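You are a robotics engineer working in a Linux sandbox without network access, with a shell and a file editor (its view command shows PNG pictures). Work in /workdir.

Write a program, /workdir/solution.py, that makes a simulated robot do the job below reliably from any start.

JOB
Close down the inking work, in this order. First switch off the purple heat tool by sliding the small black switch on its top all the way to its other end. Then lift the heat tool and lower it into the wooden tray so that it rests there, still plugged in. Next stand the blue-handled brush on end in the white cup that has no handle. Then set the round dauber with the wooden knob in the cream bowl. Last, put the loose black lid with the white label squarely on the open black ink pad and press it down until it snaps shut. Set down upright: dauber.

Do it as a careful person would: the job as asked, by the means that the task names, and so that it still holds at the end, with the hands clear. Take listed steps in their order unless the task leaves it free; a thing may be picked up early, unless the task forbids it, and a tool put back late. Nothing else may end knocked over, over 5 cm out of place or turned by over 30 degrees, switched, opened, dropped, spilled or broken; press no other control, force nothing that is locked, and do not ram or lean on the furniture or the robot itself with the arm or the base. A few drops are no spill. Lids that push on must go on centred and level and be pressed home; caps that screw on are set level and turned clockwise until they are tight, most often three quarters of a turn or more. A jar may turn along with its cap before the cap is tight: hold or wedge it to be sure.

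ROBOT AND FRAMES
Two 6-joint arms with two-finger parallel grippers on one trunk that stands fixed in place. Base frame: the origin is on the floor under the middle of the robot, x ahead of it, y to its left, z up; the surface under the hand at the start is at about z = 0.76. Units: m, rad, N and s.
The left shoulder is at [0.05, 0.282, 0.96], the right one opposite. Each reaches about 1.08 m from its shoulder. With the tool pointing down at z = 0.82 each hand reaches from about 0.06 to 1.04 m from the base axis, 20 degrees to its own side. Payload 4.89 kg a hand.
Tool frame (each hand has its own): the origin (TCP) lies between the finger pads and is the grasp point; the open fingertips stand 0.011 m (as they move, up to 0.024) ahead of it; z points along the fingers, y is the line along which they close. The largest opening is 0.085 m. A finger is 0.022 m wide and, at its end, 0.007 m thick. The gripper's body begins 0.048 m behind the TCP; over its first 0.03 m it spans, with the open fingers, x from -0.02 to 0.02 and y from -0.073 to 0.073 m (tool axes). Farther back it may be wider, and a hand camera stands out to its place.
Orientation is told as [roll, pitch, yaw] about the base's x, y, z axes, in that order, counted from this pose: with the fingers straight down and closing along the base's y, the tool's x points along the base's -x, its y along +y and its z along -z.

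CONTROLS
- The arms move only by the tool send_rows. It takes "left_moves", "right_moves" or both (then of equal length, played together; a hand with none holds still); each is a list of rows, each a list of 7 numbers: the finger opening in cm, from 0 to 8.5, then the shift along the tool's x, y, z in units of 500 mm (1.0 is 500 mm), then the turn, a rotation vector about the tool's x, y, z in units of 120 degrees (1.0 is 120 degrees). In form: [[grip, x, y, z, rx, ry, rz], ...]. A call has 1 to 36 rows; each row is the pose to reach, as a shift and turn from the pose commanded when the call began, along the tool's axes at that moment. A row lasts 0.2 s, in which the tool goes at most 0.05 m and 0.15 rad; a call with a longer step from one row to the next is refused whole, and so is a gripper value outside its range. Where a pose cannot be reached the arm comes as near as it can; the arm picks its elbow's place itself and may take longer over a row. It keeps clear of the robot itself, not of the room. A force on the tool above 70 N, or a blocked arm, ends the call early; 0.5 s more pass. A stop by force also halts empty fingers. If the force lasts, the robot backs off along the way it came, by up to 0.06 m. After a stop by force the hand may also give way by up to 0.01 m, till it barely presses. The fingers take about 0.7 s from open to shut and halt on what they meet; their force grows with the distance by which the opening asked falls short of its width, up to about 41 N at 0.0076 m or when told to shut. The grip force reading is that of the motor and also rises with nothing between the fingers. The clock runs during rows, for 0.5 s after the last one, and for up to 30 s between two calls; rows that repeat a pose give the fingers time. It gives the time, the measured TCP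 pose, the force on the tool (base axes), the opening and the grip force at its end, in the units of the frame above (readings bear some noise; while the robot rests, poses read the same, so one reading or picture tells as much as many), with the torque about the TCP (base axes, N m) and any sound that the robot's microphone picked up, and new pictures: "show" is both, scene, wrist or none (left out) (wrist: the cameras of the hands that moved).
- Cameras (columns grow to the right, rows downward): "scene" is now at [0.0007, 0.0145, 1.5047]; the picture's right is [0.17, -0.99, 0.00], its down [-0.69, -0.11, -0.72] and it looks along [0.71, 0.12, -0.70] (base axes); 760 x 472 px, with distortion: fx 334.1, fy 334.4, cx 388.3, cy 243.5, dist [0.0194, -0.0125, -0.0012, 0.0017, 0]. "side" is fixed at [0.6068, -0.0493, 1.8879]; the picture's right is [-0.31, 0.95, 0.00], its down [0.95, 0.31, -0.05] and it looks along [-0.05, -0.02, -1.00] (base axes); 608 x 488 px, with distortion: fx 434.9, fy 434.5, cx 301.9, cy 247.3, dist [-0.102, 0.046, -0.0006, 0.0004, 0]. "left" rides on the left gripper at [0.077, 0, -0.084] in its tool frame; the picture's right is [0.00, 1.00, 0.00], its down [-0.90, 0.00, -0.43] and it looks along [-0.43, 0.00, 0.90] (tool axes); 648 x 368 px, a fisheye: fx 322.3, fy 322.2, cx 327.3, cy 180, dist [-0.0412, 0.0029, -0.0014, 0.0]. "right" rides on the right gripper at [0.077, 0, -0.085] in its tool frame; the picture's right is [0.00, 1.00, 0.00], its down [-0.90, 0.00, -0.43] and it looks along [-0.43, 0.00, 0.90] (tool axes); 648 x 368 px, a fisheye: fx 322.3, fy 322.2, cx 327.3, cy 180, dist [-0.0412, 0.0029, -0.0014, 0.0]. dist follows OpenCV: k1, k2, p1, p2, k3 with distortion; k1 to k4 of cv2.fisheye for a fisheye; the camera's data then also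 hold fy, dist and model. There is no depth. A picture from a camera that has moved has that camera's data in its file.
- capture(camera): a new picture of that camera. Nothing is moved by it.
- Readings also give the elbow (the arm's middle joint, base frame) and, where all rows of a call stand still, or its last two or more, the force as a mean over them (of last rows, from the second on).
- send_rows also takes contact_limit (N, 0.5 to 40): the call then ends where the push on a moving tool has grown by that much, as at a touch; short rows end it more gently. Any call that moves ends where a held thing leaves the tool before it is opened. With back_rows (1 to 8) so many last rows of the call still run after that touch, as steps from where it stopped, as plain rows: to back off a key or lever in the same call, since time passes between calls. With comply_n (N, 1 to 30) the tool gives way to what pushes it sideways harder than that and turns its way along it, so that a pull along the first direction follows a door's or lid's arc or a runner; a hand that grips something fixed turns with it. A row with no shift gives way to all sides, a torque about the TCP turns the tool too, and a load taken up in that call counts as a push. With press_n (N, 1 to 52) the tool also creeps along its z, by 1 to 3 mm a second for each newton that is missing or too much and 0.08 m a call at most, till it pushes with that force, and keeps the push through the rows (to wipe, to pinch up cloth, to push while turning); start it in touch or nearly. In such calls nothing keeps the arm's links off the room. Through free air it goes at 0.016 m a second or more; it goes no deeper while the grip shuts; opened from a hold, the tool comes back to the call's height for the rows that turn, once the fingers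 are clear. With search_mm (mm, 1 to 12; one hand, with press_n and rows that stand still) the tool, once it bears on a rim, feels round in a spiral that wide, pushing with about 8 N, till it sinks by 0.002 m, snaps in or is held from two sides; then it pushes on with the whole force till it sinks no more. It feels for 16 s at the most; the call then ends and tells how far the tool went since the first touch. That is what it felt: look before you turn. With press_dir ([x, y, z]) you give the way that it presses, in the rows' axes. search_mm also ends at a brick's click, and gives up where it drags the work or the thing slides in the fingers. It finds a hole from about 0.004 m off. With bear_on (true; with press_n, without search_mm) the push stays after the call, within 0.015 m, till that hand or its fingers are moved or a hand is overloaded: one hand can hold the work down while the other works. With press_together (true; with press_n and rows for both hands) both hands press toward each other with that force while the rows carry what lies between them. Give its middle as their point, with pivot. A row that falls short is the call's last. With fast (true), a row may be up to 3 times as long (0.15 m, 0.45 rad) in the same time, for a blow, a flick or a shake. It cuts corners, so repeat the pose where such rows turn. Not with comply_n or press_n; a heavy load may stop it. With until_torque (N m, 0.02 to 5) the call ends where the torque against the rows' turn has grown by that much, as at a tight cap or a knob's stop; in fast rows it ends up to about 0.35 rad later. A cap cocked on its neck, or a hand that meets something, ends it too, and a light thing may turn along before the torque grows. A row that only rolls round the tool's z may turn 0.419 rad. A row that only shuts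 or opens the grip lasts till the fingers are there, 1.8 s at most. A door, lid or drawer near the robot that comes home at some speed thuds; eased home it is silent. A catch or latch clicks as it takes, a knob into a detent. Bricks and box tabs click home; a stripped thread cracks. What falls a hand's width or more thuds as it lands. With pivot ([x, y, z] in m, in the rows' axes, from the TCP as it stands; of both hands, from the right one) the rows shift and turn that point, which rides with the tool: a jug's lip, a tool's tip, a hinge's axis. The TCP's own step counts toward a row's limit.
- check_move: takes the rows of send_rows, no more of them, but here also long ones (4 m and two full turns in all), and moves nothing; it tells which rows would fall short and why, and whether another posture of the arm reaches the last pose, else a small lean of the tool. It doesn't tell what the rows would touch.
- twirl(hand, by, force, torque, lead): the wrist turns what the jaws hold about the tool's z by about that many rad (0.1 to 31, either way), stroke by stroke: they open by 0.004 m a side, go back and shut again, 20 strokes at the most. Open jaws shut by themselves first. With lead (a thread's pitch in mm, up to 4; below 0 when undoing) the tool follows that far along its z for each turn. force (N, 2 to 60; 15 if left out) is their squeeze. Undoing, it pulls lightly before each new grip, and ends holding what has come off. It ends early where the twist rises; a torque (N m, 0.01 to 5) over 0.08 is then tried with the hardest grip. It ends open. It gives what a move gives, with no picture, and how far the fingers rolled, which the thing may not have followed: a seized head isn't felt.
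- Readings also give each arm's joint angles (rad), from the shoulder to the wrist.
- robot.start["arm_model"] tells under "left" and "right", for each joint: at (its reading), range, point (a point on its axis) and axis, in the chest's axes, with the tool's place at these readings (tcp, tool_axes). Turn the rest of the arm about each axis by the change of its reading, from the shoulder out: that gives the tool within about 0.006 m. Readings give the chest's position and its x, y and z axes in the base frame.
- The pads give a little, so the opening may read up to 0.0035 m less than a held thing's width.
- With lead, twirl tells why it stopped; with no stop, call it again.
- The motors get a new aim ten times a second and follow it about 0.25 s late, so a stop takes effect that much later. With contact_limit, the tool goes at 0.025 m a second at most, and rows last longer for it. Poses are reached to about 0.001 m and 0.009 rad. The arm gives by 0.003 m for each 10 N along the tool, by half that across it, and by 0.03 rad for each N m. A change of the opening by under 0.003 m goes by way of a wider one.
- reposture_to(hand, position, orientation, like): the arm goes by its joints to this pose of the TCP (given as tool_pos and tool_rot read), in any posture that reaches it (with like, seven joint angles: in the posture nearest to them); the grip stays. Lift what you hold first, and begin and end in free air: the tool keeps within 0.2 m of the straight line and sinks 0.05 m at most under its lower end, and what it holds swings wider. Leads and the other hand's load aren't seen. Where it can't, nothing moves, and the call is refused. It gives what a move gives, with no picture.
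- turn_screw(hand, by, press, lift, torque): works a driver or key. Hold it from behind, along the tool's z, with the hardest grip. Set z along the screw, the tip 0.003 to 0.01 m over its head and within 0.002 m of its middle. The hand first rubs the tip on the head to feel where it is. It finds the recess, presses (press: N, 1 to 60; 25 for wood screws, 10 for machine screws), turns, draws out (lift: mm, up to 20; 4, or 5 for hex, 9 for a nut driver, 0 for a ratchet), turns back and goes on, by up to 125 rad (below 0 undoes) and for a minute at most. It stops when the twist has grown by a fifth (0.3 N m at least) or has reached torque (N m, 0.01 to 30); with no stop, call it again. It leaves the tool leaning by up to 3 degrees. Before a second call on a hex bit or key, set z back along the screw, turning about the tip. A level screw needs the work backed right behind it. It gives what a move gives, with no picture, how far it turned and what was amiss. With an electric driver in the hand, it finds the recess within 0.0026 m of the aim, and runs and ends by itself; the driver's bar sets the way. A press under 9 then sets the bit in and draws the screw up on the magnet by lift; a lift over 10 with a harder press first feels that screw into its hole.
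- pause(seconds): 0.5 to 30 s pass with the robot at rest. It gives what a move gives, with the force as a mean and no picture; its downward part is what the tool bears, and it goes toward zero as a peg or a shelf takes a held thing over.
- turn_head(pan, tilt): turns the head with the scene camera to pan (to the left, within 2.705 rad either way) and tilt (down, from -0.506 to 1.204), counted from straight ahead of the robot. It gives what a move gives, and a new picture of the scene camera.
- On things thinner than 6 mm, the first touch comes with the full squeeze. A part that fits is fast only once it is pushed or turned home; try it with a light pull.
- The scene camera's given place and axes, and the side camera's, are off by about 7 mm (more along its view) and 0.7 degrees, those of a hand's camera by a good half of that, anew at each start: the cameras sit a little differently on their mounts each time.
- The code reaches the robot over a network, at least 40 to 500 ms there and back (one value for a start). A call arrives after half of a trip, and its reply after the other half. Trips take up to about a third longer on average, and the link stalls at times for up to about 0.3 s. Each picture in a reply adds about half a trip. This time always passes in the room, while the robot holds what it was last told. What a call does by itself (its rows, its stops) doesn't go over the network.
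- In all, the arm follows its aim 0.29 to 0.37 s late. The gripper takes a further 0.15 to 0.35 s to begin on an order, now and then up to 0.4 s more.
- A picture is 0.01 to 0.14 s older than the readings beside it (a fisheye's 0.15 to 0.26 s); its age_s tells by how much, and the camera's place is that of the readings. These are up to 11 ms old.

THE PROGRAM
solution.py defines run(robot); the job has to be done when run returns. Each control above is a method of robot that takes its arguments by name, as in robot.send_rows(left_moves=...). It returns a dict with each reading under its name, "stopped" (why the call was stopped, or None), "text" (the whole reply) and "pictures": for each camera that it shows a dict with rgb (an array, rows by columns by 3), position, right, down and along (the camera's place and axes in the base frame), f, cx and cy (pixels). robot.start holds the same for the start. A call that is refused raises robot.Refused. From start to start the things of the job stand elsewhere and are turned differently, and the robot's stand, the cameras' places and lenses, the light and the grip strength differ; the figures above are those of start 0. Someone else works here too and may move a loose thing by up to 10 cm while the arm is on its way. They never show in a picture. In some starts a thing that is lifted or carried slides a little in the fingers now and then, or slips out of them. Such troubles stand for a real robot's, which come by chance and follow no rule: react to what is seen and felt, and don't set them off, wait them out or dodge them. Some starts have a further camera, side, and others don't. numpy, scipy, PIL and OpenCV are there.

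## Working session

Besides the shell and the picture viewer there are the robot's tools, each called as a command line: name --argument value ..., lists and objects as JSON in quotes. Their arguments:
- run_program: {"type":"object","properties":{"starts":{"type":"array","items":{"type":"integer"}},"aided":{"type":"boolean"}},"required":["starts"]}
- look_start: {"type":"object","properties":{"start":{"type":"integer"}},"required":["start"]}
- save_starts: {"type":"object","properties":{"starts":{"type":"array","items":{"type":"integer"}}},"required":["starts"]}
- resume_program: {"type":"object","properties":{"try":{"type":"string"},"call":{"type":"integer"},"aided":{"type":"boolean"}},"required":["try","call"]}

Start 0 reads:
t: 0.0
left_tool_pos: [0.4996, 0.2542, 1.0723]
left_tool_rot: [0.0, 0.0, 0.0]
left_wrist_force: [-0.1, 0.4, 0.2]
left_ft_torque: [0.01, 0.01, 0.0]
left_gripper_width: 0.085
left_finger_force: 0.1
left_joint angles: [0.072, -0.084, 0.0, 1.833, 1.747, 1.571, 0.072]
left_elbow: [0.0258, 0.4179, 1.3826]
right_tool_pos: [0.5248, -0.1972, 1.1384]
right_tool_rot: [0.0, 0.0, 0.0]
right_wrist_force: [0.6, -0.8, -0.1]
right_ft_torque: [0.04, 0.0, -0.01]
right_gripper_width: 0.0852
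right_finger_force: 0.1
right_joint angles: [0.185, 0.014, 0.0, 1.569, 1.583, 1.571, 0.185]
right_elbow: [0.0661, -0.4131, 1.384]
chest position: [-0.0, -0.0001, 0.96]
chest axes: [[1.0, -0.0002, 0.0], [0.0002, 1.0, 0.0], [0.0, 0.0, 1.0]]
head pan, tilt: [0.166, 0.77]
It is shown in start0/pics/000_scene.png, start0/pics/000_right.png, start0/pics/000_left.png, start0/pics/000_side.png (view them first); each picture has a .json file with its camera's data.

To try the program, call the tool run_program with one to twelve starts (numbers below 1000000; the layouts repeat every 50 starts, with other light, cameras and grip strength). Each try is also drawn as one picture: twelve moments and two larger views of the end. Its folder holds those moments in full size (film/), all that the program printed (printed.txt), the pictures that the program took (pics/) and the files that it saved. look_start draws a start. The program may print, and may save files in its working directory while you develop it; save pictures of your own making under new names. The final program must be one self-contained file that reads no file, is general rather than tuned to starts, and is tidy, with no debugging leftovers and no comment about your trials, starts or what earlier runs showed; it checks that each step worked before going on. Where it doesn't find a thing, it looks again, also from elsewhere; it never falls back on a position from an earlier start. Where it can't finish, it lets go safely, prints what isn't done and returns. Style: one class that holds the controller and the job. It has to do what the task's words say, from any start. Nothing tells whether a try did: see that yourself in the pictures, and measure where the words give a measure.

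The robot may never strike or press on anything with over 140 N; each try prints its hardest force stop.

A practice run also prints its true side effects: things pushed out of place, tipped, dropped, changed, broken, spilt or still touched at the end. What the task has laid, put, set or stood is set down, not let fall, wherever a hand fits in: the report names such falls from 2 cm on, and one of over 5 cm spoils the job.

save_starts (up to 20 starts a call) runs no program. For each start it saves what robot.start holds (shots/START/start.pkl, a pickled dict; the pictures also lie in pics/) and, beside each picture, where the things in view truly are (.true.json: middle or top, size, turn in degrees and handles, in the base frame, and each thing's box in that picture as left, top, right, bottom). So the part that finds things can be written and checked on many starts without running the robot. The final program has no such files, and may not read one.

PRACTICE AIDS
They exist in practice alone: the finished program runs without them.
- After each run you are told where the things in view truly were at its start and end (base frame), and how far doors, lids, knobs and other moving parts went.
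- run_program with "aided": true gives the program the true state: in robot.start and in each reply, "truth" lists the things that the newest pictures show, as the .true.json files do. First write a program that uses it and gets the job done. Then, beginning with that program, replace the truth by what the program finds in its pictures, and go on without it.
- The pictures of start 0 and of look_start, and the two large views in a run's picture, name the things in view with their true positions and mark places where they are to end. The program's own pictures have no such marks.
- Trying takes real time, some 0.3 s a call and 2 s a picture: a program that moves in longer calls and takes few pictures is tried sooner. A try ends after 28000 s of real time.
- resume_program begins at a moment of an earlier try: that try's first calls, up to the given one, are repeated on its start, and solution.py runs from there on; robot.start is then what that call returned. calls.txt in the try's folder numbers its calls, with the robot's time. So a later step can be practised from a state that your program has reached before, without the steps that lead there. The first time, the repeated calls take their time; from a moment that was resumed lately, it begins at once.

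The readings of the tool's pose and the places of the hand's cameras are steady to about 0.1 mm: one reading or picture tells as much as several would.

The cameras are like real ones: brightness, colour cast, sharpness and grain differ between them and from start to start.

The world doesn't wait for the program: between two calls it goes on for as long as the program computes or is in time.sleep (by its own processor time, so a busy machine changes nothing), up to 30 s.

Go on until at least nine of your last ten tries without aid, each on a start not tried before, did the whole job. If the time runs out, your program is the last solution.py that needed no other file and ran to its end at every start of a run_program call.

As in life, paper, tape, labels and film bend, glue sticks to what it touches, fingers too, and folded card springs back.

```bash
cd /workdir; ls -laR . | head -50; cat start0/pics/*.json; nproc; free -g; python3 -V; pip list 2>/dev/null
```

```text
.:
total 16
drwxr-xr-x  4 agent agent 4096 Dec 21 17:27 .
drwxr-xr-x 22 root  root  4096 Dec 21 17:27 ..
drwxr-xr-x  2 agent agent 4096 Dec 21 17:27 pics
drwxr-xr-x  3 agent agent 4096 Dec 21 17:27 start0

./pics:
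total 8
drwxr-xr-x 2 agent agent 4096 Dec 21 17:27 .
drwxr-xr-x 4 agent agent 4096 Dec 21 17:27 ..

./start0:
total 12
drwxr-xr-x 3 agent agent 4096 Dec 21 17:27 .
drwxr-xr-x 4 agent agent 4096 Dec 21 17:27 ..
drwxr-xr-x 2 agent agent 4096 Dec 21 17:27 pics

./start0/pics:
total 1572
drwxr-xr-x 2 agent agent   4096 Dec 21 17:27 .
drwxr-xr-x 3 agent agent   4096 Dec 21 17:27 ..
-rw-r--r-- 1 agent agent    269 Jan  1  1970 000_left.json
-rw-r--r-- 1 agent agent 337504 Jan  1  1970 000_left.png
-rw-r--r-- 1 agent agent    271 Jan  1  1970 000_right.json
-rw-r--r-- 1 agent agent 322108 Jan  1  1970 000_right.png
-rw-r--r-- 1 agent agent    277 Jan  1  1970 000_scene.json
-rw-r--r-- 1 agent agent 481121 Jan  1  1970 000_scene.png
-rw-r--r-- 1 agent agent    275 Jan  1  1970 000_side.json
-rw-r--r-- 1 agent agent 435766 Jan  1  1970 000_side.png
{"position": [0.423, 0.2542, 1.1568], "right": [-0.0002, 1.0, -0.0002], "down": [0.9027, 0.0002, 0.4305], "along": [0.4305, -0.0001, -0.9027], "f": 322.3, "cx": 327.3, "cy": 180.0, "fy": 322.2, "dist": [-0.0412, 0.0029, -0.0014, 0.0], "model": "fisheye", "age_s": 0.19}{"position": [0.4481, -0.1961, 1.2236], "right": [-0.0001, 1.0, 0.0004], "down": [0.9025, -0.0001, 0.4306], "along": [0.4306, 0.0004, -0.9025], "f": 322.3, "cx": 327.3, "cy": 180.0, "fy": 322.2, "dist": [-0.0412, 0.0029, -0.0014, 0.0], "model": "fisheye", "age_s": 0.193}{"position": [0.0007, 0.0145, 1.5047], "right": [0.1652, -0.9863, 0.0], "down": [-0.6864, -0.1149, -0.7181], "along": [0.7082, 0.1186, -0.6959], "f": 334.1, "cx": 388.3, "cy": 243.5, "fy": 334.4, "dist": [0.0194, -0.0125, -0.0012, 0.0017, 0], "model": "radial", "age_s": 0.112}{"position": [0.6068, -0.0493, 1.8879], "right": [-0.3061, 0.952, 0.0], "down": [0.9506, 0.3057, -0.0539], "along": [-0.0513, -0.0165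, -0.9985], "f": 434.9, "cx": 301.9, "cy": 247.3, "fy": 434.5, "dist": [-0.102, 0.046, -0.0006, 0.0004, 0], "model": "radial", "age_s": 0.115}2
               total        used        free      shared  buff/cache   available
Mem:               3           0           3           0           0           3
Swap:              0           0           0
Python 3.13.15
```

View /workdir/start0/pics/000_scene.png

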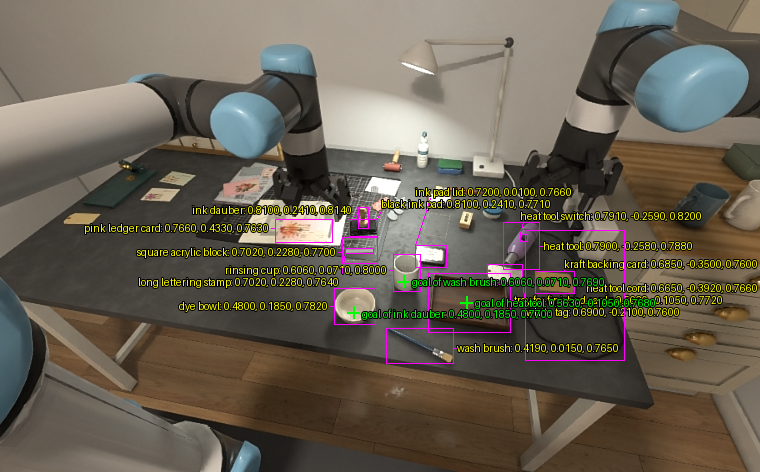

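View /workdir/start0/pics/000_right.png

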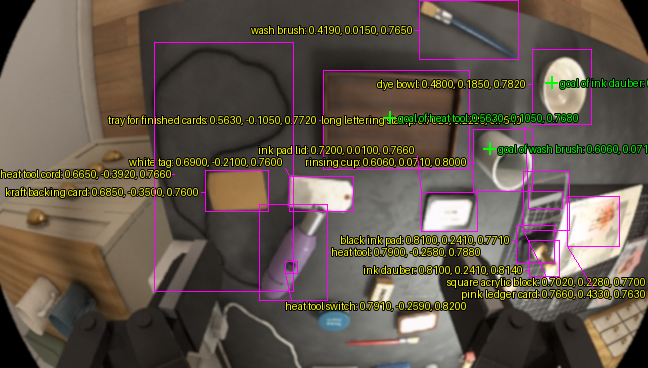

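View /workdir/start0/pics/000_left.png

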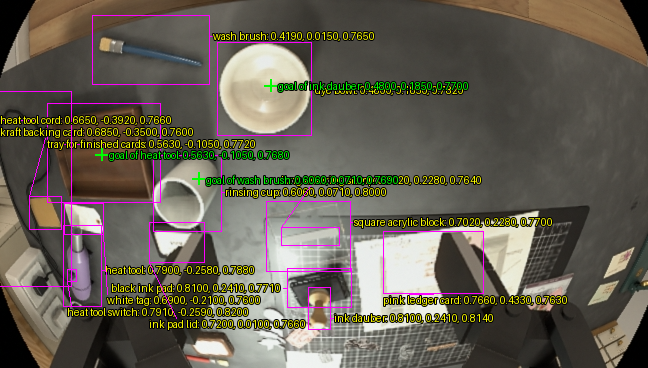

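View /workdir/start0/pics/000_side.png

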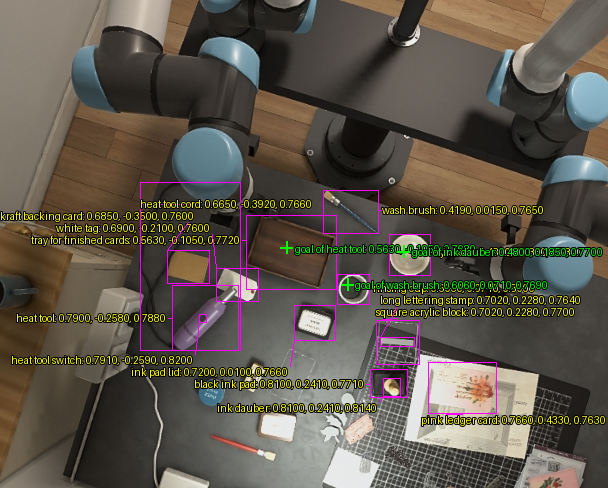

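save_starts --starts '[0,1,2,3,4,5,6,7,8,9,10,11,12,13,14,15,16,17,18,19]'

```text
shots/0: start.pkl, pics/000_scene.true.json, pics/000_right.true.json, pics/000_left.true.json, pics/000_side.true.json
shots/1: start.pkl, pics/000_scene.true.json, pics/000_right.true.json, pics/000_left.true.json, pics/000_side.true.json
shots/2: start.pkl, pics/000_scene.true.json, pics/000_right.true.json, pics/000_left.true.json, pics/000_side.true.json
shots/3: start.pkl, pics/000_scene.true.json, pics/000_right.true.json, pics/000_left.true.json, pics/000_side.true.json
shots/4: start.pkl, pics/000_scene.true.json, pics/000_right.true.json, pics/000_left.true.json, pics/000_side.true.json
shots/5: start.pkl, pics/000_scene.true.json, pics/000_right.true.json, pics/000_left.true.json, pics/000_side.true.json
shots/6: start.pkl, pics/000_scene.true.json, pics/000_right.true.json, pics/000_left.true.json, pics/000_side.true.json
shots/7: start.pkl, pics/000_scene.true.json, pics/000_right.true.json, pics/000_left.true.json, pics/000_side.true.json
shots/8: start.pkl, pics/000_scene.true.json, pics/000_right.true.json, pics/000_left.true.json, pics/000_side.true.json
shots/9: start.pkl, pics/000_scene.true.json, pics/000_right.true.json, pics/000_left.true.json, pics/000_side.true.json
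shots/10: start.pkl, pics/000_scene.true.json, pics/000_right.true.json, pics/000_left.true.json, pics/000_side.true.json
shots/11: start.pkl, pics/000_scene.true.json, pics/000_right.true.json, pics/000_left.true.json, pics/000_side.true.json
shots/12: start.pkl, pics/000_scene.true.json, pics/000_right.true.json, pics/000_left.true.json, pics/000_side.true.json
shots/13: start.pkl, pics/000_scene.true.json, pics/000_right.true.json, pics/000_left.true.json, pics/000_side.true.json
shots/14: start.pkl, pics/000_scene.true.json, pics/000_right.true.json, pics/000_left.true.json, pics/000_side.true.json
shots/15: start.pkl, pics/000_scene.true.json, pics/000_right.true.json, pics/000_left.true.json, pics/000_side.true.json
shots/16: start.pkl, pics/000_scene.true.json, pics/000_right.true.json, pics/000_left.true.json, pics/000_side.true.json
shots/17: start.pkl, pics/000_scene.true.json, pics/000_right.true.json, pics/000_left.true.json, pics/000_side.true.json
shots/18: start.pkl, pics/000_scene.true.json, pics/000_right.true.json, pics/000_left.true.json, pics/000_side.true.json
shots/19: start.pkl, pics/000_scene.true.json, pics/000_right.true.json, pics/000_left.true.json, pics/000_side.true.json
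```

```bash
cd /workdir; ls -R shots/0; cat shots/0/pics/*scene*.true.json; python3 -c "
import numpy, scipy, cv2, PIL; print(numpy.__version__, scipy.__version__, cv2.__version__, PIL.__version__)"; python3 -c "import torch" ; python3 -c "import sklearn"; python3 -c "import matplotlib"; which gcc g++ cc
```

```text
shots/0:
pics
start.pkl

shots/0/pics:
000_left.json
000_left.png
000_left.true.json
000_right.json
000_right.png
000_right.true.json
000_scene.json
000_scene.png
000_scene.true.json
000_side.json
000_side.png
000_side.true.json
{"time_s": 0.0, "things": [{"name": "heat tool switch", "centre": [0.791, -0.259, 0.82], "moves": "slides", "axis": [-0.89, 0.46, 0.0], "now": 0.012, "shut_open": [0.0, 0.012], "box": [520, 234, 527, 241]}, {"name": "heat tool", "centre": [0.79, -0.258, 0.788], "size": [0.204, 0.052, 0.056], "yaw": -27.0, "tilt": 0, "foot_top_z": [0.76, 0.816], "box": [503, 222, 539, 269]}, {"name": "tray for finished cards", "centre": [0.563, -0.105, 0.772], "size": [0.2, 0.14, 0.025], "yaw": -90.0, "tilt": 0, "foot_top_z": [0.76, 0.785], "box": [428, 273, 510, 332]}, {"name": "wash brush", "centre": [0.419, 0.015, 0.765], "size": [0.175, 0.019, 0.011], "yaw": 71.0, "tilt": 1, "foot_top_z": [0.759, 0.772], "box": [386, 328, 453, 363]}, {"name": "rinsing cup", "centre": [0.606, 0.071, 0.8], "size": [0.072, 0.07, 0.08], "yaw": -78.0, "tilt": 0, "foot_top_z": [0.76, 0.84], "box": [393, 254, 420, 291]}, {"name": "ink dauber", "centre": [0.81, 0.241, 0.814], "size": [0.034, 0.034, 0.07], "yaw": -90.0, "tilt": 0, "foot_top_z": [0.779, 0.849], "box": [358, 207, 368, 228]}, {"name": "dye bowl", "centre": [0.48, 0.185, 0.782], "size": [0.104, 0.101, 0.043], "yaw": -96.0, "tilt": 0, "foot_top_z": [0.76, 0.803], "box": [334, 288, 375, 324]}, {"name": "black ink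 pad", "centre": [0.81, 0.241, 0.771], "size": [0.092, 0.069, 0.017], "yaw": -74.0, "tilt": 0, "foot_top_z": [0.762, 0.779], "box": [349, 219, 377, 236]}, {"name": "square acrylic block", "centre": [0.702, 0.228, 0.77], "size": [0.102, 0.102, 0.01], "yaw": -77.0, "tilt": 0, "foot_top_z": [0.765, 0.775], "box": [342, 237, 377, 263]}, {"name": "long lettering stamp", "centre": [0.702, 0.228, 0.764], "size": [0.088, 0.015, 0.003], "yaw": 103.0, "tilt": 180, "foot_top_z": [0.762, 0.765], "box": [345, 248, 373, 253]}, {"name": "white tag", "centre": [0.69, -0.21, 0.76], "size": [0.1, 0.055, 0.0], "yaw": -96.0, "tilt": 0, "foot_top_z": [0.76, 0.76], "box": [487, 264, 522, 284]}, {"name": "kraft backing card", "centre": [0.685, -0.35, 0.76], "size": [0.1, 0.07, 0.0], "yaw": -86.0, "tilt": 0, "foot_top_z": [0.76, 0.761], "box": [535, 271, 574, 293]}, {"name": "heat tool cord", "centre": [0.665, -0.392, 0.766], "corners": [[0.893, -0.312, 0.774], [0.498, -0.278, 0.763], [0.492, -0.46, 0.763], [0.842, -0.417, 0.792]], "top_z": 0.805, "box": [525, 230, 624, 360]}, {"name": "pink ledger card", "centre": [0.766, 0.433, 0.763], "size": [0.166, 0.103, 0.0], "yaw": -82.0, "tilt": 0, "foot_top_z": [0.763, 0.763], "box": [275, 219, 332, 242]}, {"name": "ink pad lid", "centre": [0.72, 0.01, 0.766], "size": [0.092, 0.069, 0.013], "yaw": -90.0, "tilt": 0, "foot_top_z": [0.76, 0.773], "box": [415, 245, 446, 267]}]}2.3.5 1.16.1 4.12.0 12.3.0Traceback (most recent call last):
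  File "<string>", line 1, in <module>
    import torch
ModuleNotFoundError: No module named 'torch'
Traceback (most recent call last):
  File "<string>", line 1, in <module>
    import sklearn
ModuleNotFoundError: No module named 'sklearn'
Traceback (most recent call last):
  File "<string>", line 1, in <module>
    import matplotlib
ModuleNotFoundError: No module named 'matplotlib'
which: no gcc in (/usr/local/sbin:/usr/local/bin:/usr/sbin:/usr/bin:/sbin:/bin)
which: no g++ in (/usr/local/sbin:/usr/local/bin:/usr/sbin:/usr/bin:/sbin:/bin)
which: no cc in (/usr/local/sbin:/usr/local/bin:/usr/sbin:/usr/bin:/sbin:/bin)
```

save_starts --starts '[20,21,22,23,24,25,26,27,28,29]'

```text
shots/20: start.pkl, pics/000_scene.true.json, pics/000_right.true.json, pics/000_left.true.json, pics/000_side.true.json
shots/21: start.pkl, pics/000_scene.true.json, pics/000_right.true.json, pics/000_left.true.json, pics/000_side.true.json
shots/22: start.pkl, pics/000_scene.true.json, pics/000_right.true.json, pics/000_left.true.json, pics/000_side.true.json
shots/23: start.pkl, pics/000_scene.true.json, pics/000_right.true.json, pics/000_left.true.json, pics/000_side.true.json
shots/24: start.pkl, pics/000_scene.true.json, pics/000_right.true.json, pics/000_left.true.json, pics/000_side.true.json
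shots/25: start.pkl, pics/000_scene.true.json, pics/000_right.true.json, pics/000_left.true.json, pics/000_side.true.json
shots/26: start.pkl, pics/000_scene.true.json, pics/000_right.true.json, pics/000_left.true.json, pics/000_side.true.json
shots/27: start.pkl, pics/000_scene.true.json, pics/000_right.true.json, pics/000_left.true.json, pics/000_side.true.json
shots/28: start.pkl, pics/000_scene.true.json, pics/000_right.true.json, pics/000_left.true.json, pics/000_side.true.json
shots/29: start.pkl, pics/000_scene.true.json, pics/000_right.true.json, pics/000_left.true.json, pics/000_side.true.json
```

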